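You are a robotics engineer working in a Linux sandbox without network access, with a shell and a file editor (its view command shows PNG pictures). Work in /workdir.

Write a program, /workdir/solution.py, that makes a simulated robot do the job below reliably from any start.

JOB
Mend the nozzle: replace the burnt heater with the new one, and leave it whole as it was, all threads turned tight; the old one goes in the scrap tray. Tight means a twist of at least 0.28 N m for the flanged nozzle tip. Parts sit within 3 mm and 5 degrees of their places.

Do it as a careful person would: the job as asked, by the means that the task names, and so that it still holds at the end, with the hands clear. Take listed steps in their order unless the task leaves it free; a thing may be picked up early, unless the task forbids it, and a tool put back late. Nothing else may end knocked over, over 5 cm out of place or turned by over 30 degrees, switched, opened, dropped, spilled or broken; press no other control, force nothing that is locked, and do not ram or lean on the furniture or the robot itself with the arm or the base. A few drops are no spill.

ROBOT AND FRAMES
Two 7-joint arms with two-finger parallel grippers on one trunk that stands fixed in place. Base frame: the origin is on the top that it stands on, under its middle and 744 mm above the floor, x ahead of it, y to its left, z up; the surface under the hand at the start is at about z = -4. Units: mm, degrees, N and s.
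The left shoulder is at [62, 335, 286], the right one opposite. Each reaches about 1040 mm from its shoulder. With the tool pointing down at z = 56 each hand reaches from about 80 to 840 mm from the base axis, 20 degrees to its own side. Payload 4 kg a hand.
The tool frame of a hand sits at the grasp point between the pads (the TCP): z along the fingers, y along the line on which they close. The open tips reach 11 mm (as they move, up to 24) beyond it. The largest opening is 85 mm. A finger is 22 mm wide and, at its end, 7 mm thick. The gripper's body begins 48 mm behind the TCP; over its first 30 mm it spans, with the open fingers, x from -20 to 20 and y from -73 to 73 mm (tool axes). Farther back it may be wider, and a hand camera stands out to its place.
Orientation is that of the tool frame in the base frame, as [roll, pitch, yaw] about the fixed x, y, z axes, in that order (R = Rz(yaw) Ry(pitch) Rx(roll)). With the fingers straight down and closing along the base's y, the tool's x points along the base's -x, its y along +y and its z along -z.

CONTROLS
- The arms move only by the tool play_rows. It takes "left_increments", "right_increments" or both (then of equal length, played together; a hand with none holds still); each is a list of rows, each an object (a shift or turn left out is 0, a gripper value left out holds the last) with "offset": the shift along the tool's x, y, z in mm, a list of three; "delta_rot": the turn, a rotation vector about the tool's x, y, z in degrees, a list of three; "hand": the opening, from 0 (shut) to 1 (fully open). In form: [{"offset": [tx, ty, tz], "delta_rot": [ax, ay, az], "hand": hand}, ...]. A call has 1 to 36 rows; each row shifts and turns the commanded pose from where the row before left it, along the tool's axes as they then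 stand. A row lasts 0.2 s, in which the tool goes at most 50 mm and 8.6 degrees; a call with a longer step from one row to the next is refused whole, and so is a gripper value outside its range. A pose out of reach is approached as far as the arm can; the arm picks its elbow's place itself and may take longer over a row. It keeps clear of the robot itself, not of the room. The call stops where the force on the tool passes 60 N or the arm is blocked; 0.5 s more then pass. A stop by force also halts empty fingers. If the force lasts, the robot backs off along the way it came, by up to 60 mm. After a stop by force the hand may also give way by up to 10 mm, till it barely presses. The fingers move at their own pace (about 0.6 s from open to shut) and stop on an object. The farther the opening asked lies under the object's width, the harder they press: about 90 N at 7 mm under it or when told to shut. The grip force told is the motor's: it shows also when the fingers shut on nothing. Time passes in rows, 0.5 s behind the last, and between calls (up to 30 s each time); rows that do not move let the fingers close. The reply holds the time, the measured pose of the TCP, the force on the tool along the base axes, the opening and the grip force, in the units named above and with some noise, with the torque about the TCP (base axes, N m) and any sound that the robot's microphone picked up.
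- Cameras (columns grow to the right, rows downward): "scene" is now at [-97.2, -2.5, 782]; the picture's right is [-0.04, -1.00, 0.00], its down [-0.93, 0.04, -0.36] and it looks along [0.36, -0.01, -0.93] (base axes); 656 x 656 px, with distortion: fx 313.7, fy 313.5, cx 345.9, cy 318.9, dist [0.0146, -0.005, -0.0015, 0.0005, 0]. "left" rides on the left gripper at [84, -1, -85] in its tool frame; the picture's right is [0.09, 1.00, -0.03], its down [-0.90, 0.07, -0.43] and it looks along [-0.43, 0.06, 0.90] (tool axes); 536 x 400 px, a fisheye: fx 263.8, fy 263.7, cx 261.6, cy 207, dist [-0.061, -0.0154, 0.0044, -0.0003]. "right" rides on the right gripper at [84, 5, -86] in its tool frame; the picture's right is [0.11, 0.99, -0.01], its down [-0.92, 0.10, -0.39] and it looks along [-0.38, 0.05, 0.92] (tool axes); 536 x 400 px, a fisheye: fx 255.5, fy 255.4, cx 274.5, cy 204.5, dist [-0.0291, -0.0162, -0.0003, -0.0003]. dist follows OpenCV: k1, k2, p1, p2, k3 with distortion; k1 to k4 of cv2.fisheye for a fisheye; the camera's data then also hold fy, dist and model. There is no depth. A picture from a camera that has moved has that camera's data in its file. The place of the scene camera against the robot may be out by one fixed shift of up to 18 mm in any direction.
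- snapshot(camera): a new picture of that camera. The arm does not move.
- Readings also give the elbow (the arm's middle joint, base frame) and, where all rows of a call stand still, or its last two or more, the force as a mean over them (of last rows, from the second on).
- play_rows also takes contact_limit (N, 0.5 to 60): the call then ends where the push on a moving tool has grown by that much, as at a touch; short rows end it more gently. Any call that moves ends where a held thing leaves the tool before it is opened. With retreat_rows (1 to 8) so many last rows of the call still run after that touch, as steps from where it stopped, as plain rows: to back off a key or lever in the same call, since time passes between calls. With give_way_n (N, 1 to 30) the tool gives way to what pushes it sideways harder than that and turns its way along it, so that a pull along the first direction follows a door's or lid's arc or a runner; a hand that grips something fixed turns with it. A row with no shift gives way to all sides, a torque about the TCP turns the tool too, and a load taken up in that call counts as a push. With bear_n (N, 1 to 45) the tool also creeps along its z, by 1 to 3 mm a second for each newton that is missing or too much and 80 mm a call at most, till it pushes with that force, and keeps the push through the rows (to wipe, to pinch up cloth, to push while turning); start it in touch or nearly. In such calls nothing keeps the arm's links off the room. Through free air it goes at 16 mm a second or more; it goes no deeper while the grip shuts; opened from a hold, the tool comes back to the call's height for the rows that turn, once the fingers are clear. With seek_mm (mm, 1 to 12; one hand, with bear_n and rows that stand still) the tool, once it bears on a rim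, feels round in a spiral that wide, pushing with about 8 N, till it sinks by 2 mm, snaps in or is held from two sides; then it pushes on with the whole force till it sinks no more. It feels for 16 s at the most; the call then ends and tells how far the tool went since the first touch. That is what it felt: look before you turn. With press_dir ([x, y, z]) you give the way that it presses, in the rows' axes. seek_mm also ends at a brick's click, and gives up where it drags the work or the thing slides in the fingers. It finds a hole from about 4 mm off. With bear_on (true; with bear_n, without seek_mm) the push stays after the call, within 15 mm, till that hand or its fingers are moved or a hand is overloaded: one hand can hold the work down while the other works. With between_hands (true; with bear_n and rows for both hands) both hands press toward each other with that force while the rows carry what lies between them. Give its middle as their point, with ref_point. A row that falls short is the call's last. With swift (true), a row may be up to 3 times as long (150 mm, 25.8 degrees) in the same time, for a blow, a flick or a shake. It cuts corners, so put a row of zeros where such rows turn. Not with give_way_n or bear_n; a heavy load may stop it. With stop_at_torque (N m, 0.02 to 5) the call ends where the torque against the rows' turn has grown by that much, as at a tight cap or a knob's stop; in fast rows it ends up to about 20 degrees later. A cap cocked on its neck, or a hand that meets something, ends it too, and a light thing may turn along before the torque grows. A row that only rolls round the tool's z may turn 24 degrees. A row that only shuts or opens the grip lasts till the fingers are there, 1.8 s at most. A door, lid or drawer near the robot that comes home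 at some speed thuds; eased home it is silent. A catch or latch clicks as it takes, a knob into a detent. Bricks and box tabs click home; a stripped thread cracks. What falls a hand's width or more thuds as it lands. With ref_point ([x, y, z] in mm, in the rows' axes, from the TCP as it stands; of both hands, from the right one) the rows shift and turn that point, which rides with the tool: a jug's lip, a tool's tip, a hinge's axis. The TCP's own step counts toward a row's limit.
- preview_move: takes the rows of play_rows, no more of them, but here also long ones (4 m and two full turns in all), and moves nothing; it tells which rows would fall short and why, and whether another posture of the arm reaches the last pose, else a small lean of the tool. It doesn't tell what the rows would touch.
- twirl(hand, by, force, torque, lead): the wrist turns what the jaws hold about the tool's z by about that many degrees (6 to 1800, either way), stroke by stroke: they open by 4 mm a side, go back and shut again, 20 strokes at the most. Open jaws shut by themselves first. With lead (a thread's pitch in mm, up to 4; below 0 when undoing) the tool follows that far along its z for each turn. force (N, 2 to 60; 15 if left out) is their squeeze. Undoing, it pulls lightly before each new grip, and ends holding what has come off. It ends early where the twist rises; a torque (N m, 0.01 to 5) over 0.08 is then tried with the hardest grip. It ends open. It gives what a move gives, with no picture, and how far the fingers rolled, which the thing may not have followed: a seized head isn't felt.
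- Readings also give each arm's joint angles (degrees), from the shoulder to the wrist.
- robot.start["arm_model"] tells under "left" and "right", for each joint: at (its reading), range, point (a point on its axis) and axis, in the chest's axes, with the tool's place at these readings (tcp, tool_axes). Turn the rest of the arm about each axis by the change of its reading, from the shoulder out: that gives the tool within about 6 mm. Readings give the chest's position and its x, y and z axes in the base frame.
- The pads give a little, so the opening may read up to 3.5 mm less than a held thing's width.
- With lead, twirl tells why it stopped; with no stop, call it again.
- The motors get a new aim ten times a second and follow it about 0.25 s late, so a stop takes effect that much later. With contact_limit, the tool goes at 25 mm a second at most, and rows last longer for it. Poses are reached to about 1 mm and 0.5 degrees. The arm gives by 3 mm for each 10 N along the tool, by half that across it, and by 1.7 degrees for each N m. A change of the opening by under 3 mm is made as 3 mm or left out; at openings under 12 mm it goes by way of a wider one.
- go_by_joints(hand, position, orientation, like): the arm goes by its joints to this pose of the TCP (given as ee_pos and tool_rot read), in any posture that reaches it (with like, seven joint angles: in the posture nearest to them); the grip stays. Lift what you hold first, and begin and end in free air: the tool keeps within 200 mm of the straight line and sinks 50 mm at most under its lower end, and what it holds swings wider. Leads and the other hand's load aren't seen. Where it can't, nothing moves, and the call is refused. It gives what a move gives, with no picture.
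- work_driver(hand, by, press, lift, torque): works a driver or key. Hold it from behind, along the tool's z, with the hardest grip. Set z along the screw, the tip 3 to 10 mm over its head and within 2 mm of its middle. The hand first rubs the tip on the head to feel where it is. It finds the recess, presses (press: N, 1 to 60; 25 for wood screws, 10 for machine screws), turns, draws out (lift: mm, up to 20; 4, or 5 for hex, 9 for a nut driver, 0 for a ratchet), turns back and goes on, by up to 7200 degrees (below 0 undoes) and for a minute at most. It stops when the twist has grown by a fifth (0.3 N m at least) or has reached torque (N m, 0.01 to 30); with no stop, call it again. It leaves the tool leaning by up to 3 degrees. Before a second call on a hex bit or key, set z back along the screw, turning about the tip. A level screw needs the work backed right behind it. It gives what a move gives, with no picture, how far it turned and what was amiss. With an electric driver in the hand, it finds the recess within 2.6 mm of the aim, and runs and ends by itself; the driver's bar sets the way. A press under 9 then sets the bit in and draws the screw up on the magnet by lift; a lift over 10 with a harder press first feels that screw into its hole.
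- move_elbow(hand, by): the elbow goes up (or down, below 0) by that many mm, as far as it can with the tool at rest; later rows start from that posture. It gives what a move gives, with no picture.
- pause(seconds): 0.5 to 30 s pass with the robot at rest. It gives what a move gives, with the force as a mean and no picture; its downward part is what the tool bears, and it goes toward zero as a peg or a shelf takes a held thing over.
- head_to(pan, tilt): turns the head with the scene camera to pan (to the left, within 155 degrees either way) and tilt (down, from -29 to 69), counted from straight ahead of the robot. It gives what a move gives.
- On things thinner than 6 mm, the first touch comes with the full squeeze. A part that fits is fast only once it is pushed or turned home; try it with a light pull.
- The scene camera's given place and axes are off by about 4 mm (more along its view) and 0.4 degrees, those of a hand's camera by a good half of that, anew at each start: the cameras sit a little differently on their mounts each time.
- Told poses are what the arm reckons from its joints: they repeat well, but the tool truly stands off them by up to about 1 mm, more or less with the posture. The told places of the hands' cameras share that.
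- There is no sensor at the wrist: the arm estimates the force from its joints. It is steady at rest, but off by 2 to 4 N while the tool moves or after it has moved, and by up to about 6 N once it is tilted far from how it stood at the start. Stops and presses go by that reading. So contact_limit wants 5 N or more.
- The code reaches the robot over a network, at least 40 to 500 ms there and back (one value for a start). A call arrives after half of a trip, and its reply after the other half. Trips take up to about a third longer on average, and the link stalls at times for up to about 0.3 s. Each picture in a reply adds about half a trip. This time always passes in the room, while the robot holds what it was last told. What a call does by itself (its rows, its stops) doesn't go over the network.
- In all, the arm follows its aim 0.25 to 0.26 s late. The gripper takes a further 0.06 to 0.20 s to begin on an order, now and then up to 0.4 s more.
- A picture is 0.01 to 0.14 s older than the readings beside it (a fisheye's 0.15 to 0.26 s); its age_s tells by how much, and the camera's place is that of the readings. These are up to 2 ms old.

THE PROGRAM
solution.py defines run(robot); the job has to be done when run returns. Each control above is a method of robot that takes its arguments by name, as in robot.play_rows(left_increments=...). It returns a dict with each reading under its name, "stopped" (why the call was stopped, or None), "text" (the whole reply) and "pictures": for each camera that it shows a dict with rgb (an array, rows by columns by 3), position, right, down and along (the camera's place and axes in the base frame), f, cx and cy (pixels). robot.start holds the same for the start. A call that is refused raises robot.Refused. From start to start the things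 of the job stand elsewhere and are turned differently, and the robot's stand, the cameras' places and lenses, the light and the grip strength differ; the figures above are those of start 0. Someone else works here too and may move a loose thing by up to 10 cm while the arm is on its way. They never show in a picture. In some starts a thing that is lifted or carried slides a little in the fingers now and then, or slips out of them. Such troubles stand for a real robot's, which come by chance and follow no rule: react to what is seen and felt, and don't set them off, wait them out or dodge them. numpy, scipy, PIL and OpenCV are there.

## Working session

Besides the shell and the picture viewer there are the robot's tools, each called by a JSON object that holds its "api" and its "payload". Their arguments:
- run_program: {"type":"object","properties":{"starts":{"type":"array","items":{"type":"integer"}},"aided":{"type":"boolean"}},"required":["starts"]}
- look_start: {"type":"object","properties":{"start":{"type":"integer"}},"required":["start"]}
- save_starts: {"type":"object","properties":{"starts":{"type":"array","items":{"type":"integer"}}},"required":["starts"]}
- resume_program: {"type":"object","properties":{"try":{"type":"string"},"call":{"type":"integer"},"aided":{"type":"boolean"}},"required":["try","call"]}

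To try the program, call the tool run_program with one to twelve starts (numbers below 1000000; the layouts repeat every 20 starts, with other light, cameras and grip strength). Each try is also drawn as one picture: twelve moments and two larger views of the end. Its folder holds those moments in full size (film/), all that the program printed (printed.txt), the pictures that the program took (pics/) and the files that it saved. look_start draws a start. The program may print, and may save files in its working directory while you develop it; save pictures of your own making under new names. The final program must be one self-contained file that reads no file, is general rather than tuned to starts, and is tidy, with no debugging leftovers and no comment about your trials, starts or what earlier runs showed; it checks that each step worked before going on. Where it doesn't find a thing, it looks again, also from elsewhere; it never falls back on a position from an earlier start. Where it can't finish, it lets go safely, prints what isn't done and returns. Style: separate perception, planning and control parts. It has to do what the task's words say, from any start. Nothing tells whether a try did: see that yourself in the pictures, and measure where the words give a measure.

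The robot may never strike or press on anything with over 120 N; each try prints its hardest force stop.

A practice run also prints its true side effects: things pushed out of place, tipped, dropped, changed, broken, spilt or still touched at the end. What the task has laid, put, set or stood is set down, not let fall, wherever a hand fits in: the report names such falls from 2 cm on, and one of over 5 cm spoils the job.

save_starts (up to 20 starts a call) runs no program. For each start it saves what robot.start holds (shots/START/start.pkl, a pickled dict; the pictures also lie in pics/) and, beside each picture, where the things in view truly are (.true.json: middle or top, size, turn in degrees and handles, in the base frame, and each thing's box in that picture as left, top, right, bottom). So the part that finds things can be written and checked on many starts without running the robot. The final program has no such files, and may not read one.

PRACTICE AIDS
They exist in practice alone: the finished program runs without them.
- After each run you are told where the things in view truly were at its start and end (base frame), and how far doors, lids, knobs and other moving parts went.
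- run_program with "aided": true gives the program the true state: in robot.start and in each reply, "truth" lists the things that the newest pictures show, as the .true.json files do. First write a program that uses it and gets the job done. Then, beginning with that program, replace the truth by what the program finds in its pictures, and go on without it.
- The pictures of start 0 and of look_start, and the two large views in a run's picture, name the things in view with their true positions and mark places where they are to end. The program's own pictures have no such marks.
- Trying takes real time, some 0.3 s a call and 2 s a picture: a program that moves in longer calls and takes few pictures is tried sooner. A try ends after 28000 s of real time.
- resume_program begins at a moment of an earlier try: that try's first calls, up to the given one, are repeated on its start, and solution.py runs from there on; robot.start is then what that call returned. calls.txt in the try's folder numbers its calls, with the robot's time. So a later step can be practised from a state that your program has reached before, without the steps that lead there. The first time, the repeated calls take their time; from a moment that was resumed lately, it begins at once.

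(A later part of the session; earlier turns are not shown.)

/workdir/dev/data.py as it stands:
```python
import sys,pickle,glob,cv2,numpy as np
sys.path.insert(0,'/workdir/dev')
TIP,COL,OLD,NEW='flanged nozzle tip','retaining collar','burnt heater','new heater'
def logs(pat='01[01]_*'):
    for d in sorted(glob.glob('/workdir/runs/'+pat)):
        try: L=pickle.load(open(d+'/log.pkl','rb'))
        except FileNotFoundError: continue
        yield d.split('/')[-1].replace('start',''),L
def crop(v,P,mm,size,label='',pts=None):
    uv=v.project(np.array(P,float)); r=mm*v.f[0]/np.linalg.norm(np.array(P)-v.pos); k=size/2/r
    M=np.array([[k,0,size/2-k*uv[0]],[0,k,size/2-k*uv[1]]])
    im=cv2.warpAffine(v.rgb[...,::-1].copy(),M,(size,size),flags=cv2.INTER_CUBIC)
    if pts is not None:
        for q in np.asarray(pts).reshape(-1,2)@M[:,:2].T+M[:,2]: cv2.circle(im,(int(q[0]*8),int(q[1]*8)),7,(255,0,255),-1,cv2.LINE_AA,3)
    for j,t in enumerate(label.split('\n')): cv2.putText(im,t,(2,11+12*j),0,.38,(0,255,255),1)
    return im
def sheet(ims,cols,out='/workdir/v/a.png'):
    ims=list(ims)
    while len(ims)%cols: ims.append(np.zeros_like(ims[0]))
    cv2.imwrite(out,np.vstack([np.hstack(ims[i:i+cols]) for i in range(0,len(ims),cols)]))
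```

```bash
cd /workdir && cat src/a_geometry.py src/b_shapes.py src/c_view.py
```

```text
"""Mend the nozzle: swap the burnt heater for the new one and screw the tip tight again.

The file has four parts: geometry, perception, planning and control. Lengths are in mm,
angles in degrees, and places in the robot's base frame unless a name says otherwise.
"""
import copy
import functools
import itertools
from collections import namedtuple

import cv2
import numpy as np
from scipy import ndimage
from scipy.spatial.transform import Rotation

# ======================================================================================
# Geometry
# ======================================================================================

UP = np.array([0.0, 0.0, 1.0])


def wrap(angle, period=360):
    return (angle + period / 2) % period - period / 2


def heading(angle):
    angle = np.radians(angle)
    return np.stack([np.cos(angle), np.sin(angle), np.zeros_like(angle)], -1)


def azimuth(vector):
    return np.degrees(np.arctan2(vector[1], vector[0]))


def unit(vectors):
    return vectors / (np.linalg.norm(vectors, axis=-1, keepdims=True) + 1e-12)


def span(vectors):
    """Horizontal length."""
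    return np.hypot(vectors[..., 0], vectors[..., 1])


def at_height(point, z):
    return np.array([point[0], point[1], z], float)


def turn(vector):
    return Rotation.from_rotvec(vector, degrees=True).as_matrix()


def attitude(direction, lean=0.0, spin=0.0):
    """Axes of a thing whose z leans toward `direction` and which is spun about that z."""
    return Rotation.from_euler("ZYZ", [direction, lean, spin], degrees=True).as_matrix()


def grid(xs, ys, zs):
    return np.stack(np.meshgrid(xs, ys, zs, indexing="ij"), -1).astype(float)


def stations(start, end, gap=2.5):
    """Evenly spread points between two ends, the ends left out."""
    count = max(1, round(np.linalg.norm(end - start) / gap))
    return start + (np.arange(count)[:, None] + 0.5) / count * (end - start)


class Lathe:
    """A round solid, given by rows of (radius, height) from the bottom up."""

    def __init__(self, profile, bore=0.0, at=(0, 0), drawn=True):
        self.profile = np.array(profile, float)
        self.bore, self.at, self.drawn = bore, at_height(at, 0), drawn
        rims = [self.profile[0], self.profile[-1]]
        rims += [(bore, z) for _, z in rims if bore]
        points, tangents = [], []
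        for radius, z in rims:
            angles = np.linspace(0, 360, max(8, round(radius * 2.5)), endpoint=False)
            points.append(radius * heading(angles) + z * UP)
            tangents.append(heading(angles + 90))
        self.rims = np.vstack(points), np.vstack(tangents)
        self.wall = np.array([[*point, *unit(high - low)[::-1] * [1, -1]]
                              for low, high in zip(self.profile, self.profile[1:])
                              for point in stations(low, high)])

    def edges(self, eye):
        """Points and tangents of the rims and of the outline as seen from `eye`."""
        if not self.drawn:
            return np.empty((0, 3)), np.empty((0, 3))
        eye = eye - self.at
        radius, z, outward, upward = self.wall.T
        cosine = (outward * radius + upward * (z - eye[2])) / (outward * span(eye) + 1e-9)
        grazed = np.abs(cosine) < 1
        radius, z, outward, upward = np.tile(self.wall[grazed], (2, 1)).T[:, :, None]
        half = np.degrees(np.arccos(cosine[grazed]))
        out = heading(azimuth(eye) + np.r_[half, -half])
        points = radius * out + z * UP
        tangents = unit(np.cross(outward * out + upward * UP, eye - points))
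        return np.vstack([self.rims[0], points]) + self.at, np.vstack([self.rims[1], tangents])

    def contains(self, points, margin):
        radius, z = span(points - self.at), points[..., 2]
        outer = np.interp(z, self.profile[:, 1], self.profile[:, 0])
        return ((z > self.profile[0, 1] - margin) & (z < self.profile[-1, 1] + margin)
                & (radius < outer + margin) & (radius >= self.bore - margin))


class Prism:
    """An upright solid with a convex plan, its corners given counter-clockwise."""

    def __init__(self, corners, bottom, top):
        self.corners = np.array([at_height(corner, 0) for corner in corners])
        self.bottom, self.top = bottom, top
        following = np.roll(self.corners, -1, 0)
        self.normals = np.cross(unit(following - self.corners), UP)
        self.offsets = (self.normals * self.corners).sum(1)
        lines = [(a + z * UP, b + z * UP) for a, b in zip(self.corners, following) for z in (bottom, top)]
        lines += [(a + bottom * UP, a + top * UP) for a in self.corners]
        rows = np.array([[point, unit(b - a)] for a, b in lines for point in stations(a, b)])
        self.lines = rows[:, 0], rows[:, 1]

    def edges(self, eye):
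        return self.lines

    def contains(self, points, margin):
        z = points[..., 2]
        return ((z > self.bottom - margin) & (z < self.top + margin)
                & (points @ self.normals.T < self.offsets + margin).all(-1))


def box(x, y, z):
    return Prism([(x[0], y[0]), (x[1], y[0]), (x[1], y[1]), (x[0], y[1])], *z)


def hexagon(flats, z):
    """A hexagon with a corner toward x, so with flats toward y."""
    return Prism(flats / np.sqrt(3) * heading(np.arange(0, 360, 60)), *z)


def cylinder(radius, z, **more):
    return Lathe([(radius, z[0]), (radius, z[1])], **more)


class Body(namedtuple("Body", "solids place axes scale")):
    """A group of solids, placed in the room."""

    def to_room(self, points):
        return self.place + self.scale * points @ self.axes.T

    def to_own(self, points):
        return (points - self.place) @ self.axes / self.scale

    def moved(self, shift, rotation=(0, 0, 0)):
        return self._replace(place=self.place + shift, axes=turn(rotation) @ self.axes)

    def contains(self, points, margin=0.0):
        own = self.to_own(points)
        return np.any([solid.contains(own, margin) for solid in self.solids], 0)

    def hides(self, points, eye):
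        steps = np.geomspace(1.2, 140, 26)[:, None]
        return self.contains(points[:, None] + unit(eye - points)[:, None] * steps, -0.3).any(1)

    def edges(self, eye):
        """Points and tangents, in the body's own axes, of its edges as seen from `eye`."""
        found = [solid.edges(self.to_own(eye)) for solid in self.solids]
        return np.vstack([points for points, _ in found]), np.vstack([tangents for _, tangents in found])

    @property
    def outline(self):
        return self.to_room(self.edges(self.place + 1000 * heading(self.direction + 90))[0])

    @property
    def bottom(self):
        return self.outline[:, 2].min()

    @property
    def lean(self):
        return np.degrees(np.arccos(np.clip(self.axes[2, 2], -1, 1)))

    @property
    def direction(self):
        """Where its top leans to."""
        return azimuth(self.axes[:, 2])

    @property
    def facing(self):
        """Where its x points to."""
        return azimuth(self.axes[:, 0])

    def resting_on(self, level):
        return self.moved((level - self.bottom) * UP)


class Pose(namedtuple("Pose", "place yaw tilt")):
    """A hand's pose: the TCP, the side on which its camera is, and the wrist's lean to that side."""

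    @property
    def axes(self):
        (ahead, left, _), (level, steep, _) = heading(self.yaw), heading(self.tilt)
        return np.array([[level * ahead, left, -steep * ahead],
                         [level * left, -ahead, -steep * left],
                         [-steep, 0, -level]])

    def to_room(self, points):
        return self.place + points @ self.axes.T

    def to_own(self, points):
        return (points - self.place) @ self.axes

    def raised(self, height):
        return self._replace(place=self.place + height * UP)

    def holding(self, body):
        """The body in the hand's own axes."""
        return body._replace(place=self.to_own(body.place), axes=self.axes.T @ body.axes)

    def carrying(self, held):
        """A body given in the hand's own axes, placed in the room."""
        return held._replace(place=self.to_room(held.place), axes=self.axes @ held.axes)

    def lean_of(self, body):
        """How far a body's top leans toward the camera's side."""
        return np.degrees(np.arctan2(body.axes[:, 2] @ heading(self.yaw), body.axes[2, 2]))


def finger_length(opening):
    """How far the fingertips reach beyond the TCP."""
    return np.sqrt(57 ** 2 - (opening / 2 - 5.5) ** 2) - 33


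# Nominal shapes; their common scale is measured at the start. A loose part has its origin
# on its axis, near its middle. The heater's terminal block and the plate's front lie toward x.
HEATER = (cylinder(19.1, (-19.3, 19.3), bore=15.0),
          box((18, 29.7), (-8.7, 8.7), (-10.8, 10.8)),
          box((-26.3, -18), (1.6, 4.3), (-17.2, 17.2)),
          box((-26.3, -18), (-4.3, -1.6), (-17.2, 17.2)))
COLLAR = (cylinder(21.2, (-5.9, 5.2), bore=15.3),)
FLANGE = cylinder(18.6, (-10, -7.5))
DOME = Lathe([(11.4, 8), (11.4, 13), (10.9, 17), (9, 21), (5.7, 24.2), (1.3, 26)])
TIP = (cylinder(6, (-20, -10)), FLANGE, hexagon(26.8, (-7.5, 8)), DOME)
ROUND_TIP = (FLANGE, cylinder(15.3, (-7.5, 8), drawn=False), DOME)
PLATE = box((-38.9, 38.9), (-58.5, 58.5), (0, 9.9))
BARREL = (PLATE,
          cylinder(3.8, (9.9, 10.4), at=(0, 47.2)),
          cylinder(3.8, (9.9, 10.4), at=(0, -47.2)),
          cylinder(26, (9.9, 25)),
          hexagon(47, (25, 43.5)),
          cylinder(14.5, (43.5, 93.6), bore=6.5))
REST = (box((-22, 22), (-36, 36), (0, 15)),
        cylinder(3.4, (15, 15.5), at=(0, 29)),
        cylinder(3.4, (15, 15.5), at=(0, -29)),
        cylinder(6.7, (13, 15)))
REST_OFFSET = np.array([-60.0, 125.0, 0.0])


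# ======================================================================================
# Perception
# ======================================================================================

class View:
    """One picture with its camera model, its edges and its colour cues."""

    def __init__(self, picture, pose=None, opening=85.0):
        self.eye = np.array(picture["position"], float)
        left, _, right = np.linalg.svd([picture["right"], picture["down"], picture["along"]])
        self.axes = left @ right
        self.focal = np.array([picture["f"], picture.get("fy", picture["f"])])
        self.centre = np.array([picture["cx"], picture["cy"]])
        self.distortion = np.array(picture.get("dist", [0] * 5), float)
        self.fisheye = picture.get("model") == "fisheye"
        self.pose, self.opening = pose, opening
        self.rgb = cv2.GaussianBlur(np.asarray(picture["rgb"], np.float32), (0, 0), 0.7)
        self.size = np.array(self.rgb.shape[1::-1])
        self.radius = np.inf
        if self.fisheye:
            rows, columns = np.nonzero(self.rgb.max(2) > 45)
            self.radius = np.percentile(np.hypot(columns - self.centre[0], rows - self.centre[1]), 99.5) - 4
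        light = np.sqrt(cv2.GaussianBlur(self.rgb.mean(2), (0, 0), 6) / 128 + 0.1)[..., None]
        self.slopes = np.stack([cv2.Sobel(self.rgb, -1, *way) / 8 / light for way in ((1, 0), (0, 1))], -1)
        dx, dy = self.slopes[..., 0], self.slopes[..., 1]
        # The edges' direction as a doubled angle, of length near 1 on any clear edge.
        self.lines = (np.stack([dx * dx - dy * dy, 2 * dx * dy], -1).mean(2)
                      / ((dx * dx + dy * dy).mean(2) + 6 ** 2)[..., None])
        self.red, self.yellow, self.bright = self.colours_against_table()

    def colours_against_table(self):
        """How much redder, yellower and brighter than the green table each pixel is (log ratios)."""
        tone = np.log(cv2.GaussianBlur(self.rgb, (0, 0), 0.8) + 10)
        points = grid(np.arange(0, 650, 15), np.arange(-450, 451, 15), [0])
        samples = self.sample(tone, self.project(points[self.shows(points)]))
        green = samples[samples[:, 1] - samples[:, 0] > 0.09]
        tone -= np.median(green if len(green) else tone.reshape(-1, 3), axis=0)
        return tone[..., 0] - tone[..., 1], tone[..., 1] - tone[..., 2], tone[..., 0].copy()

    def corrected(self, error):
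        """The same view with the camera shifted and turned in its own axes."""
        view = copy.copy(self)
        view.eye, view.axes = self.eye + error[:3] @ self.axes, turn(error[3:]) @ self.axes
        return view

    def project(self, points):
        own, k = (points - self.eye) @ self.axes.T, self.distortion
        if self.fisheye:
            radius = span(own) + 1e-9
            angle = np.minimum(np.arctan2(radius, own[..., 2]), 1.5)
            flat = own[..., :2] * (angle * np.polyval([*k[3::-1], 1], angle ** 2) / radius)[..., None]
        else:
            x, y = np.clip(np.moveaxis(own[..., :2], -1, 0) / np.maximum(own[..., 2], 1), -1.7, 1.7)
            square = x * x + y * y
            gain = np.polyval([k[4], k[1], k[0], 1], square)
            flat = np.stack([x * gain + 2 * k[2] * x * y + k[3] * (square + 2 * x * x),
                             y * gain + k[2] * (square + 2 * y * y) + 2 * k[3] * x * y], -1)
        return flat * self.focal + self.centre

    def shows(self, points):
        """Which points fall in the picture and are not behind the camera's own gripper."""
        pixels = self.project(points)
        shown = ((pixels > 2) & (pixels < self.size - 3)).all(-1) & (span(pixels - self.centre) < self.radius)
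        if self.pose is not None:
            eye, own = self.pose.to_own(self.eye), self.pose.to_own(points)
            for face in (20, 12, -12):
                share = (eye[0] - face) / np.maximum(eye[0] - own[..., 0], 1e-6)
                _, y, z = np.moveaxis(eye + (own - eye) * share[..., None], -1, 0)
                beside = np.abs(y) - self.opening / 2
                length = finger_length(self.opening) + 2 - z
                finger = (beside > -1.5) & (beside < 13 + 0.8 * length) & (length > (0 if face < 20 else 25))
                shown &= ~((share < 1) & (finger | (z < -36)))
        return shown

    def sample(self, image, pixels):
        """Values of an image of this view's size at any array of pixel places."""
        flat = pixels.reshape(-1, 2).astype(np.float32)
        table = np.pad(flat, ((0, 1024 - len(flat) % 1024), (0, 0))).reshape(-1, 1024, 2)
        values = cv2.remap(image.reshape(*image.shape[:2], -1), table, None, cv2.INTER_LINEAR)
        return values.reshape(len(table) * 1024, -1)[:len(flat)].reshape(pixels.shape[:-1] + image.shape[2:])

    def trace(self, body, others=()):
        """The body's visible edge points (own axes), their pixels and their normals in the picture."""
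        own, tangents = body.edges(self.eye)
        points = body.to_room(own)
        seen = self.shows(points)
        for hider in (body, *others):
            seen[seen] = ~hider.hides(points[seen], self.eye)
        pixels = self.project(points[seen])
        along = self.project(body.to_room(own + tangents)[seen]) - pixels
        clear = span(along) > 0.3 * self.focal[0] / np.linalg.norm(points[seen] - self.eye, axis=1)
        return own[seen][clear], pixels[clear], unit(along[clear])[:, ::-1] * [1, -1]

    def snap(self, pixels, normals, reach):
        """For each pixel, the distance along its normal to the likeliest edge, and that edge's weight."""
        steps = np.arange(-reach - 0.5, reach + 0.75, 0.5)
        slopes = self.sample(self.slopes, pixels[:, None] + normals[:, None] * steps[:, None])
        across = (np.einsum("nsck,nk->nsc", slopes, normals) ** 2).mean(-1)
        whole = (slopes ** 2).sum(-1).mean(-1)
        strength = np.sqrt(across)
        before, middle, after = strength[:, :-2], strength[:, 1:-1], strength[:, 2:]
        peak = (middle >= before) & (middle > after) & (across > 0.75 * whole)[:, 1:-1]
        merit = peak * np.sqrt(middle) * np.exp(-0.7 * (steps[1:-1] / reach) ** 2)
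        best = np.arange(len(pixels)), merit.argmax(1)
        fine = 0.25 * (before - after)[best] / np.minimum((before + after - 2 * middle)[best], -1e-6)
        weight = peak[best] * middle[best] ** 2 / (middle[best] ** 2 + 3.5 ** 2)
        return steps[1:-1][best[1]] + np.clip(fine, -0.5, 0.5), weight


def fit_edges(views, build, spread, others=(), reaches=(5, 3, 2, 2), camera_spread=()):
    """Find the numbers for which the bodies made by `build` lie on the edges in the views.

    Each number starts at zero and is held near it by its `spread`. With `camera_spread`, six
    more numbers give the error in the mounting of the camera that took the views.
    """
    count, spread = len(spread), np.r_[spread, camera_spread]

    def unpack(x):
        numbers = x * spread
        return build(numbers[:count]), [view.corrected(numbers[count:]) if len(camera_spread) else view
                                        for view in views]

    def misfit(x):
        bodies, cameras = unpack(x)
        return np.concatenate([((cameras[v].project(bodies[b].to_room(own)) - target) * normals).sum(1)
                               for v, b, own, target, normals in matches])

    x = np.zeros(len(spread))
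    for reach in reaches:
        bodies, cameras = unpack(x)
        matches, weights = [], []
        for (v, view), (b, body) in itertools.product(enumerate(cameras), enumerate(bodies)):
            own, pixels, normals = view.trace(body, [*bodies[:b], *bodies[b + 1:], *others])
            offset, weight = view.snap(pixels, normals, reach)
            matches.append((v, b, own, pixels + normals * offset[:, None], normals))
            weights.extend(weight)
        error = misfit(x)
        slope = np.array([(misfit(x + 0.01 * nudge) - error) / 0.01 for nudge in np.eye(len(x))])
        step, tolerance = np.zeros(len(x)), reach
        for _ in range(6):
            weighted = slope * weights / (1 + ((error + step @ slope) / tolerance) ** 2)
            step = np.linalg.solve(weighted @ slope.T + 2 * np.eye(len(x)), -weighted @ error - 2 * x)
            tolerance = max(0.6 * tolerance, 0.3 * reach)
        x = x + step
    return x * spread
```

```bash
cd /workdir && cat src/d_find.py src/e_parts.py src/f_scene.py
```

```text
def edge_support(views, body, others=()):
    """The share of a body's visible edges that the pictures confirm, and how many points that rests on."""
    found = []
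    for view in views:
        _, pixels, normals = view.trace(body, others)
        offset, weight = view.snap(pixels, normals, 1.5)
        found.extend(weight * np.exp(-0.5 * offset ** 2))
    return np.sum(found) / (len(found) + 10), len(found)


def ramp(values, low, high):
    return np.clip((values - low) / (high - low), 0, 1)


def steel(view):
    return (ramp(view.bright, 0.05, 0.45) * ramp(view.red, 0.06, 0.16) * ramp(view.red, 0.7, 0.55)
            * ramp(view.yellow, 0.25, 0.1))


def brass(view):
    return ramp(view.yellow, 0.08, 0.35) * ramp(view.red, 0.12, 0.28) * ramp(view.red, 0.95, 0.75)


def soot(view):
    return ramp(view.bright, -0.3, -0.7) * ramp(view.red, 0.1, 0.2) * ramp(view.red, 1.0, 0.8)


def scarlet(view):
    return ramp(view.red, 0.6, 0.8) * ramp(view.yellow, 0.35, 0.2)


def bare_table(view):
    """Where the picture surely shows the green table or the green floor beyond it."""
    green = ((view.red < 0.09) & (view.red > -0.25) & (np.abs(view.yellow - 0.12) < 0.28) & (view.bright > -1.1)
             & ((view.slopes ** 2).sum(-1).mean(-1) < 36))
    labels, _ = ndimage.label(ndimage.binary_erosion(ndimage.median_filter(green, 3)))
    return ((labels > 0) & (np.bincount(labels.ravel())[labels] > 1500)).astype(np.float32)


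def from_above(views, cue, points, refine=lambda plan: plan):
    """A cue on a level grid of points: its mean over the views that show each point."""
    total, count = 0, 0
    for view in views:
        shown = view.shows(points)
        total = total + shown * refine(shown * view.sample(cue(view), view.project(points)))
        count = count + shown
    return total / np.maximum(count, min(2, len(views)))


def blobs(size):
    """A filter that answers to spots of about this many cells in radius."""
    def refine(plan):
        spot = ndimage.gaussian_filter(plan, 0.7 * size) - 1.2 * ndimage.gaussian_filter(plan, 2 * size)
        return np.sqrt(np.maximum(spot, 0))
    return refine


def peaks(score, apart, count):
    """Indices of the highest local maxima."""
    found = np.argwhere((score == ndimage.maximum_filter(score, apart)) & (score > 0))
    return sorted(map(tuple, found), key=lambda index: -score[index])[:count]


class Station:
    """The bolted barrel on its plate, and the rest for the tip beside it."""

    def __init__(self, place, front, scale):
        self.place, self.front, self.scale, self.table = place, front, scale, place[2]
        self.barrel = Body(BARREL, place, attitude(front), scale)
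        self.rest = Body(REST, place + self.barrel.axes @ REST_OFFSET, self.barrel.axes, 1.0)
        self.heater, self.collar, self.tip = (
            Body(solids, place + height * scale * UP, self.barrel.axes, scale)
            for solids, height in ((HEATER, 63.1), (COLLAR, 88.6), (TIP, 104.5)))
        self.loose_tip = self.tip.moved(4 * UP)
        self.rested_tip = self.tip._replace(place=self.rest.place + (15.5 + 10 * scale) * UP)
        self.whole = [self.barrel, self.rest, self.heater, self.collar, self.tip._replace(solids=ROUND_TIP)]

    def changed(self, by):
        return Station(self.place + by[:3], self.front + by[3], self.scale + by[4])

    def fitted(self, views, reaches, height_spread=8.0):
        """This station fitted to views of one hand's camera, and that camera's mounting error."""
        numbers = fit_edges(views, lambda by: self.changed(by).whole, [8, 8, height_spread, 5, 0.04],
                            reaches=reaches, camera_spread=CAMERA_SPREAD)
        return self.changed(numbers), numbers[5:]


CAMERA_SPREAD = (1.5, 1.5, 3, 0.25, 0.25, 0.25)


def find_station(views, hand_views):
    """Find the brass collar with the white rest at its side. None if the edges confirm no such pair."""
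    cell = 5
    points = grid(np.arange(-50, 850, cell), np.arange(-600, 600, cell), [0])[:, :, 0]
    collar = from_above(views, brass, points + 85 * UP, blobs(22 / cell))
    rest = from_above(views, steel, points + 10 * UP, blobs(25 / cell))
    plate = from_above(hand_views, lambda view: (1 - bare_table(view)) * ramp(view.bright, 0.35, 0.2), points + 5 * UP)
    rim = grid([-1, 0, 1], [-1, -0.5, 0.5, 1], [0]).reshape(-1, 3)[[0, 1, 2, 3, 4, 7, 8, 9, 10, 11]]

    def at_offset(plan, offset):
        return np.roll(plan, -np.round(offset[:2] / cell).astype(int), (0, 1))

    fronts, scores = np.arange(0, 360, 3), []
    for axes in map(attitude, fronts):
        contrast = np.mean([at_offset(plate, axes @ (way * [28, 48, 0])) - at_offset(plate, axes @ (way * [55, 75, 0]))
                            for way in rim], 0)
        scores.append(collar * at_offset(rest, axes @ REST_OFFSET) * np.maximum(contrast, 0))
    best, best_support = None, 0.3
    for k, i, j in peaks(np.array(scores), (5, 9, 9), 4):
        station, error = Station(points[i, j] - 4 * UP, fronts[k], 1.0).fitted(hand_views, (8, 6, 4, 3, 2, 2))
        corrected = [view.corrected(error) for view in hand_views]
        support = min(edge_support(corrected, body, station.whole)[0] * gain
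                      for body, gain in ((station.rest, 1), (station.barrel._replace(solids=[PLATE]), 1.5)))
        if support > best_support:
            best, best_support = station, support
    return best


def tray_body(place, angle, sides):
    x, y = np.array(sides) / 2
    walls = [box(*plan, (0, 31)) for plan in (((-x, 5 - x), (-y, y)), ((x - 5, x), (-y, y)),
                                              ((-x, x), (-y, 5 - y)), ((-x, x), (y - 5, y)))]
    return Body((box((-x, x), (-y, y), (0, 4)), *walls), place, attitude(angle), 1.0)


def find_tray(views, table):
    """The red tray, or None if it is not seen whole."""
    cell = 3
    points = grid(np.arange(-150, 950, cell), np.arange(-650, 650, cell), [table + 22])[:, :, 0]
    labels, _ = ndimage.label(ndimage.binary_fill_holes(from_above(views, scarlet, points) > 0.55))
    sizes = np.bincount(labels.ravel())
    for label in np.argsort(-sizes[1:])[:3] + 1:
        middle, sides, angle = cv2.minAreaRect(points[labels == label][:, :2].astype(np.float32))
        if 95 < min(sides) < 150 and 135 < max(sides) < 200 and sizes[label] * cell ** 2 > 0.7 * np.prod(sides):
            return tray_body(at_height(middle, table), angle, np.array(sides) - 4)
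    return None


class HeightMap:
    """How high things reach over each cell of the table: all that no view has seen past."""

    CELL = 8
    CORNER = np.array([-260, -700])
    POINTS = grid(np.arange(-260, 1000, CELL), np.arange(-700, 700, CELL), [0])[:, :, 0]

    def __init__(self, table):
        self.levels = table + np.arange(8, 300, 12)
        self.voxels = self.POINTS[:, :, None] + self.levels[:, None] * UP
        self.filled = np.ones(self.voxels.shape[:3], bool)
        self.table = table

    def carve(self, view):
        points = self.voxels[self.filled]
        self.filled[self.filled] = ~(view.shows(points) & (view.sample(bare_table(view), view.project(points)) > 0.9))

    def forget(self, body):
        """Take out a thing whose true shape is known."""
        points = body.outline
        rim = cv2.convexHull(np.round((points[:, :2] - self.CORNER) / self.CELL).astype(np.int32)[:, ::-1].copy())
        under = cv2.fillConvexPoly(np.zeros(self.filled.shape[:2], np.uint8), rim, 1)
        self.filled[under > 0] &= self.levels > self.table + 165
        self.filled[ndimage.binary_dilation(under, iterations=3)] &= self.levels > points[:, 2].max() + 25

    def heights(self):
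        """Few views reach the highest cells, so these count only where something lies under them."""
        kept = self.filled.copy()
        for k in np.flatnonzero(self.levels > self.table + 195):
            kept[:, :, k] &= ndimage.maximum_filter(kept[:, :, k - 2:k].any(2), 3)
        return np.where(kept, self.levels + 6, self.table).max(2).astype(np.float32)


class Relief:
    """Heights over the table on a fine grid."""

    CELL = 2

    def __init__(self, coarse, bodies, margin=0):
        fine = HeightMap.CELL // self.CELL
        self.corner = HeightMap.CORNER - (HeightMap.CELL - self.CELL) / 2
        self.heights = np.kron(coarse, np.ones((fine, fine), np.float32))
        for body in bodies:
            for solid in body.solids:
                points = body._replace(solids=[solid]).outline
                rim = cv2.convexHull(self.cells(points)[:, ::-1].copy())
                under = cv2.fillConvexPoly(np.zeros(self.heights.shape, np.uint8), rim, 1)
                under = cv2.polylines(under, [rim], True, 1, 1 + 2 * margin // self.CELL) > 0
                self.heights[under] = np.maximum(self.heights[under], points[:, 2].max())

    def cells(self, points):
        cells = np.round((points[..., :2] - self.corner) / self.CELL).astype(np.int32)
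        return np.clip(cells, 0, np.array(self.heights.shape, np.int32) - 1)

    def __call__(self, points):
        cells = self.cells(points)
        return self.heights[cells[..., 0], cells[..., 1]]


def silhouettes(view, bodies):
    mask = np.zeros(view.rgb.shape[:2], np.uint8)
    for body in bodies:
        for solid in body.solids:
            points = body.to_room(solid.edges(body.to_own(view.eye))[0])
            if view.shows(points).any():
                cv2.fillConvexPoly(mask, cv2.convexHull(view.project(points).round().astype(np.int32)), 1)
    return mask


class Part:
    """A loose part: its look, the (lean, spin) pairs in which it can lie, and where it is thought to be."""

    def __init__(self, name, solids, cue, stances, symmetry):
        self.name, self.solids, self.cue, self.stances, self.symmetry = name, solids, cue, stances, symmetry
        self.body = None


def make_parts():
    heater = [(0, 0), (90, 71), (90, 95), (90, 120)]
    tip = [(0, 0), (107, 0), (107, 30), (38, 0), (38, 30)]
    return (Part("nozzle tip", TIP, steel, tip, 60),
            Part("retaining collar", COLLAR, brass, [(0, 0), (90, 0)], 0),
            Part("burnt heater", HEATER, soot, heater, 360),
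            Part("new heater", HEATER, steel, heater, 360))


def best_views(views, spot, others, count):
    """The nearest views that show a spot unhidden."""
    around = spot + grid([-20, 20], [-20, 20], [0]).reshape(-1, 3)

    def merit(view):
        seen = view.shows(around) & ~np.any([other.hides(around, view.eye) for other in others], 0)
        return seen.mean() ** 2 * unit(view.eye - spot)[2] / np.linalg.norm(view.eye - spot)
    return [view for view in sorted(views, key=merit, reverse=True)[:count] if merit(view) > 0]


def spots_like(part, views, middle, radius, others, heights):
    """Places round `middle` where the views show a small patch of the part's colour, the likeliest first."""
    cell = 4
    steps = np.arange(-radius - 40, radius + 41, cell)
    points = middle + grid(steps, steps, [0])[:, :, 0]

    def cue(view):
        return part.cue(view) * ~ndimage.binary_dilation(silhouettes(view, others), iterations=2)
    score = from_above(views, cue, points, blobs(19 / cell))
    score *= (span(points - middle) < radius) & (heights(points) < middle[2] + 90)
    return [points[index] for index in peaks(score, 9, 6) if score[index] > 0.05]


def sweep(part, stances, views, spot, level, scale):
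    """Try the part in these stances and in all turns round a spot; the bodies that meet most edges."""
    shifts = grid(np.arange(-28, 29, 2), np.arange(-28, 29, 2), [0]).reshape(-1, 3)
    found = []
    for lean, spin in stances:
        tried = []
        for direction in range(0, 360 if lean else part.symmetry or 1, 15):
            body = Body(part.solids, spot, attitude(direction, lean, spin), scale).resting_on(level)
            score, count = np.zeros(len(shifts)), 1
            for view in views:
                _, pixels, normals = (values[::2] for values in view.trace(body))
                doubled = np.c_[normals[:, 0] ** 2 - normals[:, 1] ** 2, 2 * normals[:, 0] * normals[:, 1]]
                moves = view.project(body.place + shifts) - view.project(body.place)
                score += np.einsum("snk,nk->s", view.sample(view.lines, pixels + moves[:, None]), doubled)
                count += len(pixels)
            tried.append((score.max() / count ** 0.7, body.moved(shifts[score.argmax()])))
        scores = np.array([score for score, _ in tried])
        found += [tried[i] for i in np.flatnonzero(scores == ndimage.maximum_filter(scores, 5, mode="wrap"))]
    return [body for _, body in sorted(found, key=lambda pair: -pair[0])[:6]]


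def refine(body, views, others, reaches=(3, 2, 2), firm=False):
    """Fit a body's pose to the edges. A `firm` body stands flat at the height given."""
    spread = [4, 4, 0.3, 0.1, 0.1, 15] if firm else [4, 4, 2, 4, 4, 15]
    by = fit_edges(views, lambda by: [body.moved(by[:3], by[3:])], spread, others, reaches)
    return body.moved(by[:3], by[3:])


def likeness(part, body, views, others):
    """How well the views confirm the part at this pose, from 0 to 1, by edges and by colour."""
    tints = []
    for view in views:
        _, pixels, normals = view.trace(body, others)
        beside = pixels[:, None] + normals[:, None] * np.array([[-2.0], [0.0], [2.0]])
        tints.extend(view.sample(part.cue(view), beside).max(1))
    return edge_support(views, body, others)[0] * ramp(np.sum(tints) / (len(tints) + 1), 0.03, 0.2)


def find_in_hand(held, view, slides):
    """Where a held part sits now, in the hand's axes; it may have slid out by one of `slides` and swung."""
    pose = view.pose

    def slid(start, by):
        return pose.carrying(start.moved(by[:3], (0, by[3], 0)))

    found = []
    for slide in slides:
        start = held.moved(slide * UP)
        body = slid(start, fit_edges([view], lambda by: [slid(start, by)], [0.3, 0.5, 1.5, 2], reaches=(4, 3, 2, 2)))
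        found.append((edge_support([view], body)[0] - 0.004 * slide, pose.holding(body)))
    return max(found, key=lambda pair: pair[0])[1]


class Scene:
    """All that is known of the workplace."""

    SURE = 0.52
    LIKELY = 0.42

    def __init__(self, station, shoulders):
        self.station, self.tray = station, None
        self.tip, self.collar, self.old, self.new = self.parts = make_parts()
        self.tip.body, self.collar.body, self.old.body = station.tip, station.collar, station.heater
        self.map = HeightMap(station.table)
        posts = [cylinder(55, (0, 380), at=shoulder) for shoulder in shoulders]
        self.robot = Body((*posts, cylinder(58, (0, 120)), box((-190, 0), (-30, 30), (0, 700))),
                          np.zeros(3), np.eye(3), 1.0)

    def bodies(self, without=None):
        loose = [part.body for part in self.parts if part is not without and part.body is not None]
        return [self.station.barrel, self.station.rest, *loose]

    def reliefs(self, without=None):
        """The heights of all things but one part: as they are, and with room to spare round them."""
        known = self.bodies(without) + ([self.tray] if self.tray else [])
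        for body in self.bodies() + known[-1:]:
            self.map.forget(body)
        heights = self.map.heights()
        disc = cv2.getStructuringElement(cv2.MORPH_ELLIPSE, (7, 7))
        padded = np.maximum(cv2.dilate(heights, disc) - 20, cv2.dilate(heights, None))
        return Relief(heights, [*known, self.robot]), Relief(padded, [*known, self.robot], margin=3)

    def margin_in_tray(self, point):
        floor = self.tray.solids[0]
        return (floor.offsets - floor.normals @ self.tray.to_own(point)).min()

    def ground(self, point):
        """The height of what a part would lie on at this point."""
        barrel, rest = self.station.barrel, self.station.rest
        bases = [barrel._replace(solids=[PLATE]), rest] + ([self.tray] if self.tray else [])
        low = at_height(point, self.station.table + 2)
        return self.station.table + max(base.solids[0].top * base.scale * base.contains(low) for base in bases)

    def perches(self, part):
        """The ways in which a part can sit on the barrel or in the rest."""
        station = self.station
        if part is self.tip:
            return [station.rested_tip, station.loose_tip]
        if part is self.collar:
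            return [station.collar, station.collar.resting_on(station.heater.bottom)]
        return [station.heater]

    def settle(self, part, body, views):
        """Refine a guess; one that comes out nearly flat on the ground or a perch is made so."""
        others = self.bodies(part)
        body = refine(body, views, others)
        if body.lean > 90 and part is not self.tip:
            body = body._replace(axes=body.axes * [1, -1, -1])
        flat = body._replace(axes=attitude(body.facing))
        levels = [perch.bottom for perch in self.perches(part) if span(perch.place - body.place) < 3]
        for level in [*levels, self.ground(body.place)]:
            if body.lean < 4 and abs(flat.bottom - level) < 2:
                body = refine(flat.resting_on(level), views, others, (2, 2), firm=True)
                break
        return likeness(part, body, views, others), body

    def confirm(self, part, views):
        """How well the views show the part about where it is thought to be, and its pose there."""
        body = part.body
        spins = {0: [0], 60: [0, -20, 20], 360: [0, -7, 7]}[part.symmetry]
        return max((self.settle(part, body.moved(0, spin * body.axes[:, 2]), views) for spin in spins),
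                   key=lambda pair: pair[0])

    def search(self, part, views, middle, radius):
        """All sightings of the part round a place, as (likeness, body), the best first."""
        others, found = self.bodies(part), []
        middle = at_height(middle, self.station.table + {COLLAR: 12, TIP: 18, HEATER: 30}[part.solids])
        hiding = [body for body in others if body.solids is not BARREL] + [
            self.station.barrel._replace(solids=BARREL[3:])]
        places = [(spot, self.ground(spot), part.stances)
                  for spot in spots_like(part, views, middle, radius, hiding, self.reliefs(part)[0])]
        places += [(perch.place, perch.bottom, part.stances[:1]) for perch in self.perches(part)
                   if span(perch.place - middle) < radius
                   and not any(np.linalg.norm(other.place - perch.place) < 15 for other in others[2:])]
        for spot, level, stances in places:
            near = best_views(views, spot, others, 3)
            fits = [self.settle(part, guess, near)
                    for guess in sweep(part, stances, near, spot, level, self.station.scale)] if near else []
            found += sorted(fits, key=lambda pair: -pair[0])[:1]
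        return sorted(found, key=lambda pair: -pair[0])
```

```bash
cd /workdir && cat src/g_plan.py; cat dev/core.py dev/sub.py
```

```text
# ======================================================================================
# Planning
# ======================================================================================

class Arm:
    """The reach of one arm with its elbow up."""

    UPPER, FORE, HAND = 420, 314, 310

    def __init__(self, shoulder):
        self.shoulder = shoulder

    def wrist(self, pose):
        return pose.place - self.HAND * pose.axes[:, 2]

    def bearing(self, pose):
        return azimuth(self.wrist(pose) - self.shoulder)

    def elbow(self, pose):
        line = self.wrist(pose) - self.shoulder
        length = np.clip(np.linalg.norm(line), 200, self.UPPER + self.FORE - 1)
        along = (self.UPPER ** 2 - self.FORE ** 2 + length ** 2) / (2 * length)
        line = unit(line)
        return self.shoulder + along * line + np.sqrt(self.UPPER ** 2 - along ** 2) * unit(UP - line * line[2])

    def wrist_angles(self, pose):
        """The forearm's twist, the wrist's bend and the hand's roll."""
        across, closing, along = pose.axes.T
        forearm = unit(self.wrist(pose) - self.elbow(pose))
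        hinge = unit(np.cross(forearm, along))
        twist, bend = np.arccos(np.clip([hinge @ heading(self.bearing(pose) + 90), forearm @ along], -1, 1))
        return np.degrees([twist, bend, np.arctan2(hinge @ across, -hinge @ closing)])

    def unwound(self, pose, roll=None):
        """The pose with the yaw, of all that differ by full turns, that goes with the hand's roll."""
        near = self.bearing(pose) + (self.wrist_angles(pose)[2] if roll is None else roll)
        return pose._replace(yaw=near + wrap(pose.yaw - near))

    def strain(self, pose, lift=0):
        """Zero for a pose in easy reach; it grows toward the ends of the joints."""
        line = self.wrist(pose) - self.shoulder
        twist, bend, roll = self.wrist_angles(pose)
        excess = [4 * (265 - np.linalg.norm(line)), 4 * (np.linalg.norm(line + lift * UP) - 710),
                  twist - 100, 4 * (bend - 106), 2 * (14 - bend), 2 * (abs(roll) - 135)]
        return np.maximum(excess, 0).sum()

    def underside(self, pose):
        elbow = self.elbow(pose)
        links = [stations(self.shoulder, elbow, 30), stations(elbow, self.wrist(pose), 30)]
        points = np.vstack(links) - 55 * UP
        return points[span(points - self.shoulder) > 130]


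@functools.lru_cache(maxsize=None)
def hand_points(width, opening):
    """Points on the fingers, as they close from `opening` to `width`, the gripper and its camera."""
    end = finger_length(width)
    side = [grid([-11, -4, 4, 11], np.linspace(width / 2 + 2, opening / 2 + 7, 5), [end])]
    side += [grid([-half, 0, half], [opening / 2 + out - 7, opening / 2 + out], [end - back])
             for back, out, half in ((15, 9, 11), (35, 13, 13), (45, 22, 18), (58, 30, 20))]
    side += [grid([-21, -7, 7, 21], np.linspace(0, max(66, opening / 2 + 32), 7), [-48, -78])]
    side += [grid(np.arange(40, 106, 13), [0, 15, 30, 45], [-78, -130])]
    side += [heading(np.arange(0, 181, 22.5)) * radius + z * UP
             for radius, z in ((40, -80), (47, -140), (47, -200), (50, -260), (55, -330))]
    points = np.vstack([piece.reshape(-1, 3) for piece in side])
    return np.vstack([points, points * [1, -1, 1]])


def between(start, goal, shift, angle):
    """Poses after `start` up to `goal`, in steps no longer than those given."""
    count = int(np.ceil(max(1, np.linalg.norm(goal.place - start.place) / shift,
                            np.hypot(goal.yaw - start.yaw, goal.tilt - start.tilt) / angle)))
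    return [Pose(*(a + (b - a) * k / count for a, b in zip(start, goal))) for k in range(1, count + 1)]


# `lean` is the turn about the closing line that stands the part up, None if no such turn does.
# An `exact` grasp leaves the part's pose well enough known to thread it onto the barrel.
Grasp = namedtuple("Grasp", "cost pose width opening lean exact")
Move = namedtuple("Move", "cost grasp release perch")


class Planner:
    """Chooses poses and routes for one arm among all things but the part in question."""

    def __init__(self, arm, scene, part=None):
        self.arm, self.scene, self.part = arm, scene, part
        self.solid, self.padded = scene.reliefs(part)

    def cost(self, pose, width=85, opening=85, lift=90):
        """How awkward a pose is: by reach, and by how near the hand and the arm come to things."""
        points = np.vstack([pose.to_room(hand_points(round(width), round(opening))), self.arm.underside(pose)])
        inside, near = (np.clip(relief(points) - points[:, 2], 0, 8) for relief in (self.solid, self.padded))
        return self.arm.strain(pose, lift) + 8 * inside.max() + 0.5 * inside.sum() + 2 * near.max() + 0.1 * near.sum()

    def route(self, start, goal, opening, held=None):
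        """Corner poses of the lowest clear way from `start` to `goal`: up, across and down."""
        goal = self.arm.unwound(goal)
        points = hand_points(round(opening), round(opening))
        if held is not None:
            points = np.vstack([points, held.outline[::3]])
        middle = self.arm.unwound(Pose(self.scene.station.place + 150 * UP, (start.yaw + goal.yaw) / 2, 0))
        routes = []
        for extra, turning in ((0, []), (10, [goal._replace(place=start.place)]),
                               (10, [start._replace(place=goal.place)]), (60, [middle])):
            corners = [start, *turning, goal]
            passed = [pose for a, b in zip(corners, corners[1:]) for pose in between(a, b, 12, 6)]
            level = max(pose.place[2] + (self.padded(room) - room[:, 2]).max() + 14
                        for pose in passed for room in [pose.to_room(points)])
            corners = [pose.raised(max(0, min(level, 400) - pose.place[2])) for pose in corners]
            strain = max(self.arm.strain(pose) for a, b in zip(corners, corners[1:]) for pose in between(a, b, 60, 30))
            routes.append((max(level, min(start.place[2], goal.place[2])) + extra + strain, [*corners, goal]))
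        return min(routes, key=lambda pair: pair[0])[1]

    def overviews(self, middle, radius, height, count):
        """For each of several places on a ring, poses from which to look down, the best first."""
        bearing = azimuth(middle - self.arm.shoulder)
        for side in (np.arange(count) + 0.5) * 360 / count - 180:
            options = []
            for share, tilt, swing in itertools.product((1, 0.6, 0.2, -0.3), (0, -20, 20, -35), (0, -45, 45)):
                pose = Pose(at_height(middle + share * radius * heading(bearing + side), height),
                            bearing + np.clip(side + swing, -130, 130), tilt)
                options.append((self.cost(pose, lift=10) + 60 * (1 - share) + 0.5 * abs(tilt) + 0.1 * abs(swing), pose))
            yield ranked(options)

    def viewpoints(self, spot, start, earlier):
        """Poses for a close look at a spot, the best first; they keep away from `earlier` views of it."""
        options = []
        for yaw, tilt, distance in itertools.product(range(0, 360, 20), (0, -20, 20, -40), (100, 150, 220)):
            pose = Pose(spot, yaw, tilt)
            pose = self.arm.unwound(pose._replace(place=pose.to_room(-distance * UP)))
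            eye = pose.to_room(np.array([80, 0, -83]))
            sight = stations(spot, eye, 6)[8:]
            hidden = (self.solid(sight) > sight[:, 2]).any()
            alike = sum(max(0, 1 - np.linalg.norm(unit(eye - spot) - unit(view.eye - spot)) / 0.65) for view in earlier)
            options.append((self.cost(pose, lift=30) + 60 * hidden + 120 * alike + 0.6 * abs(tilt) + 0.2 * distance
                            + 0.02 * abs(pose.yaw - start.yaw), pose))
        return ranked(options)

    def grasp_yaws(self, body):
        """(yaw, extra cost, whether the grip is exact, whether the part can be stood up in it)."""
        exact = body.lean < 5
        if body.lean > 25:
            ways = [(body.direction + flip, 0, False, True) for flip in (0, 180)]
            return ways + [(body.direction + flip, 20, False, False) for flip in (90, 270) if body.solids is not TIP]
        if body.solids is HEATER:
            ways = [(body.facing + flip + off, 0.5 * abs(off), exact, True)
                    for flip in (0, 180) for off in (0, -15, 15, -30, 30)]
            return ways + [(body.facing + flip, 20, False, True) for flip in (90, 270)]
        return [(yaw, abs(body.axes[:, 2] @ heading(yaw + 90)) * 100, exact, True)
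                for yaw in body.facing + np.arange(0, 360, 60 if body.solids is TIP else 15)]

    @staticmethod
    def grip(body, yaw, tilt):
        """The hand's pose and the part's width for a grip, and by how much the ground shortens the hold."""
        pose = Pose(body.place, yaw, tilt)
        _, closing, along = pose.axes.T
        if body.solids is TIP:
            level, steep, _ = heading(pose.lean_of(body) - tilt)
            height, overlap, radius = (3 + 11 * abs(steep) + max(7 * level, -13 * level)) / body.scale - 7.5, 7, 13.4
        elif body.solids is COLLAR:
            height, overlap, radius = 1, 4.6, 21.6
        else:
            height, overlap, radius = (5.6, 15, 19.1) if body.lean < 25 else (0, 12, 19.1)
        end = body.to_room(height * UP) + overlap * along
        lack = max(0, body.bottom + 2 + 11 * abs(heading(tilt)[1]) - end[2])
        end = end + lack * UP
        sides = np.array([-radius, radius]) * body.scale
        if body.solids is HEATER:
            x, y, z = pose._replace(place=end).to_own(body.outline).T
            sides = np.r_[sides, y[(np.abs(x) < 11) & (z < 0)]]
        width = np.ptp(sides)
        return pose._replace(place=end + closing * (sides.min() + width / 2) - along * finger_length(width)), width, lack

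    def grasps(self):
        body, found = self.part.body, []
        if body.lean > 25:
            tilts = range(-70, 50, 10)
        elif body.solids is TIP and span(body.place - self.scene.station.place) < 10:
            tilts = [0]
        else:
            tilts = range(-40, 50, 10)
        for (yaw, extra, exact, rights), tilt in itertools.product(self.grasp_yaws(body), tilts):
            pose, width, lack = self.grip(body, yaw, tilt)
            cost, opening = min((self.cost(pose, width, width + room) + tight, width + room)
                                for room, tight in ((17, 0), (9, 10)))
            found.append(Grasp(cost + extra + 0.6 * abs(tilt) + lack ** 2, pose, width, opening,
                               pose.lean_of(body) if rights else None, exact))
        return sorted(found, key=lambda grasp: grasp.cost)

    def free_spots(self):
        """Roomy places on the table near the station; between things that stand on it, the table is sure to be."""
        scene, station = self.scene, self.scene.station
        steps = np.arange(-260, 261, 10)
        points = station.place + grid(steps, steps, [0])[:, :, 0]
        rooms = [ndimage.distance_transform_edt(self.solid.heights < station.table + height) * Relief.CELL
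                 for height in (3, 60)]
        low, tall = (room[tuple(np.moveaxis(self.solid.cells(points), -1, 0))] for room in rooms)
        standing = np.vstack([body.outline[:, :2] for body in (*scene.bodies(), scene.tray, scene.robot)])
        hull = cv2.convexHull(standing.astype(np.float32))
        inside = np.array([[cv2.pointPolygonTest(hull, tuple(point[:2]), True) for point in row] for row in points])
        reach = span(points - self.arm.shoulder)
        cost = (3 * np.maximum(0, 62 - low) + 0.5 * np.maximum(0, 130 - tall) + np.maximum(0, 20 - inside)
                + 0.3 * np.maximum(0, np.abs(reach - 470) - 130) + 0.05 * span(points - station.place))
        return [(points[index], cost[index]) for index in peaks(1000 - cost, 7, 6)]

    def releases(self, grasp, held, spot, upright, facing=None):
        """(cost, pose) of each way to set a held part down on a spot, upright or as it lay."""
        pose = grasp.pose._replace(tilt=grasp.pose.tilt - (grasp.lean if upright else 0))
        body = pose.carrying(held)
        target = spot + (body.place[2] - body.bottom) * UP
        for swing in range(0, 360, 20) if facing is None else [facing - body.facing]:
            turned = Pose(target, pose.yaw + swing, pose.tilt)
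            turned = self.arm.unwound(turned._replace(place=turned.to_room(-held.place)))
            yield (self.cost(turned, grasp.width, grasp.opening) + 0.3 * abs(turned.tilt)
                   + 0.02 * abs(turned.yaw - self.arm.unwound(grasp.pose).yaw)), turned

    def moves(self, perch=None, to_tray=False, detour=0):
        """Ways to take the part toward its goal, the best first.

        The goal is a perch, the tray, or else any free spot. Where the part cannot go straight to
        a perch or the tray, it is first stood up on a free spot, or failing that laid there.
        """
        scene, body = self.scene, self.part.body
        grasps, spots, found = self.grasps(), self.free_spots(), []

        def add(usable, places, upright, extra, perch=None):
            facing = perch.facing if perch is not None and body.solids is HEATER else None
            for grasp, (spot, more) in itertools.product(usable if facing is not None else varied(usable), places):
                ways = self.releases(grasp, grasp.pose.holding(body), spot, upright, facing)
                found.extend(Move(grasp.cost + cost + extra + more, grasp, release, perch)
                             for cost, release in sorted(ways, key=lambda way: way[0])[:2])

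        righting = [grasp for grasp in grasps if grasp.lean is not None]
        if body.solids is TIP:
            rested = scene.station.rested_tip
            add(righting, [(at_height(rested.place, rested.bottom), 0)], True, 80 + detour, rested)
        else:
            add(righting, spots, True, 80 + detour)
        if body.lean > 25:
            add(grasps, spots, False, 140 + detour)
        if perch is not None:
            add([grasp for grasp in righting if grasp.exact], [(at_height(perch.place, perch.bottom), 0)], True, 0, perch)
        elif to_tray:
            offsets = grid([-25, 0, 25], [-8, 0, 8], [4]).reshape(-1, 3)[::2]
            add(grasps, [(scene.tray.to_room(offset), 0.2 * span(offset)) for offset in offsets], body.lean < 25, 0)
        return sorted(found, key=lambda move: move.cost)

    def strokes(self, body):
        """For turning the tip: the grip at a stroke's clockwise end and the stroke's length, the best first."""
        options = []
        for flat, length in itertools.product(range(0, 360, 60), (120, 60)):
            pose, width, _ = self.grip(body, body.facing + flat, 0)
            passed = [pose._replace(yaw=pose.yaw + more) for more in range(-30, length + 31, 15)]
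            cost = max(self.cost(step, width, width + 17) for step in passed)
            roll = max(abs(self.arm.wrist_angles(step)[2]) for step in passed)
            options.append((cost + 0.1 * roll + 15 * (length < 120), (pose, length)))
        return ranked(options)


def ranked(options):
    return [option for _, option in sorted(options, key=lambda pair: pair[0])]


def varied(grasps):
    """Of grasps sorted by cost, the best one for each angle at which the hand meets the part."""
    best = {}
    for grasp in grasps:
        best.setdefault((grasp.pose.tilt, None if grasp.lean is None else round(grasp.lean / 45)), grasp)
    return list(best.values())
import glob
from data import logs,sheet,crop as _crop
for _f in sorted(glob.glob('/workdir/src/[a-z]_*.py')): exec(compile(open(_f).read(),_f,'exec'))
np.set_printoptions(precision=2,suppress=True,linewidth=200)
tTIP,tCOL,tOLD,tNEW='flanged nozzle tip','retaining collar','burnt heater','new heater'
def mkview(e):
    v=View(e['pic'],None if e['cam']=='scene' else Body((),np.array(e['p']),np.array(e['R']),1),e['w']); v.raw=e['pic']['rgb']; v.tag=e['tag']; v.cam=e['cam']; return v
def crop(v,P,mm,size,label='',bodies=(),others=()):
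    class W: rgb=v.raw; f=v.focal; pos=v.eye; project=staticmethod(v.project)
    pts=[v.trace(b,[o for o in [*bodies,*others] if o is not b])[1] for b in bodies]
    return _crop(W,P,mm,size,label,np.vstack(pts) if pts else None)
def true_station(L):
    T=L[0]['truth']; z0=T[tNEW]['foot_top_z'][0]
    s=(T[tCOL]['foot_top_z'][1]-z0+T[tTIP]['foot_top_z'][1]-z0+sum(T[tNEW]['size']))/(94.5+130.5+133.6)
    return at_height(T[tCOL]['centre'],z0),T[tOLD]['yaw']-90,s
def sub(f,a,b):
    f='/workdir/src/'+f if '/' not in f else f
    s=open(f).read(); assert s.count(a)>=1,(f,a); open(f,'w').write(s.replace(a,b))
def cut(f,a,b,new):
    f='/workdir/src/'+f; s=open(f).read(); i=s.index(a); j=s.index(b,i+1) if b else len(s); open(f,'w').write(s[:i]+new+s[j:])
```

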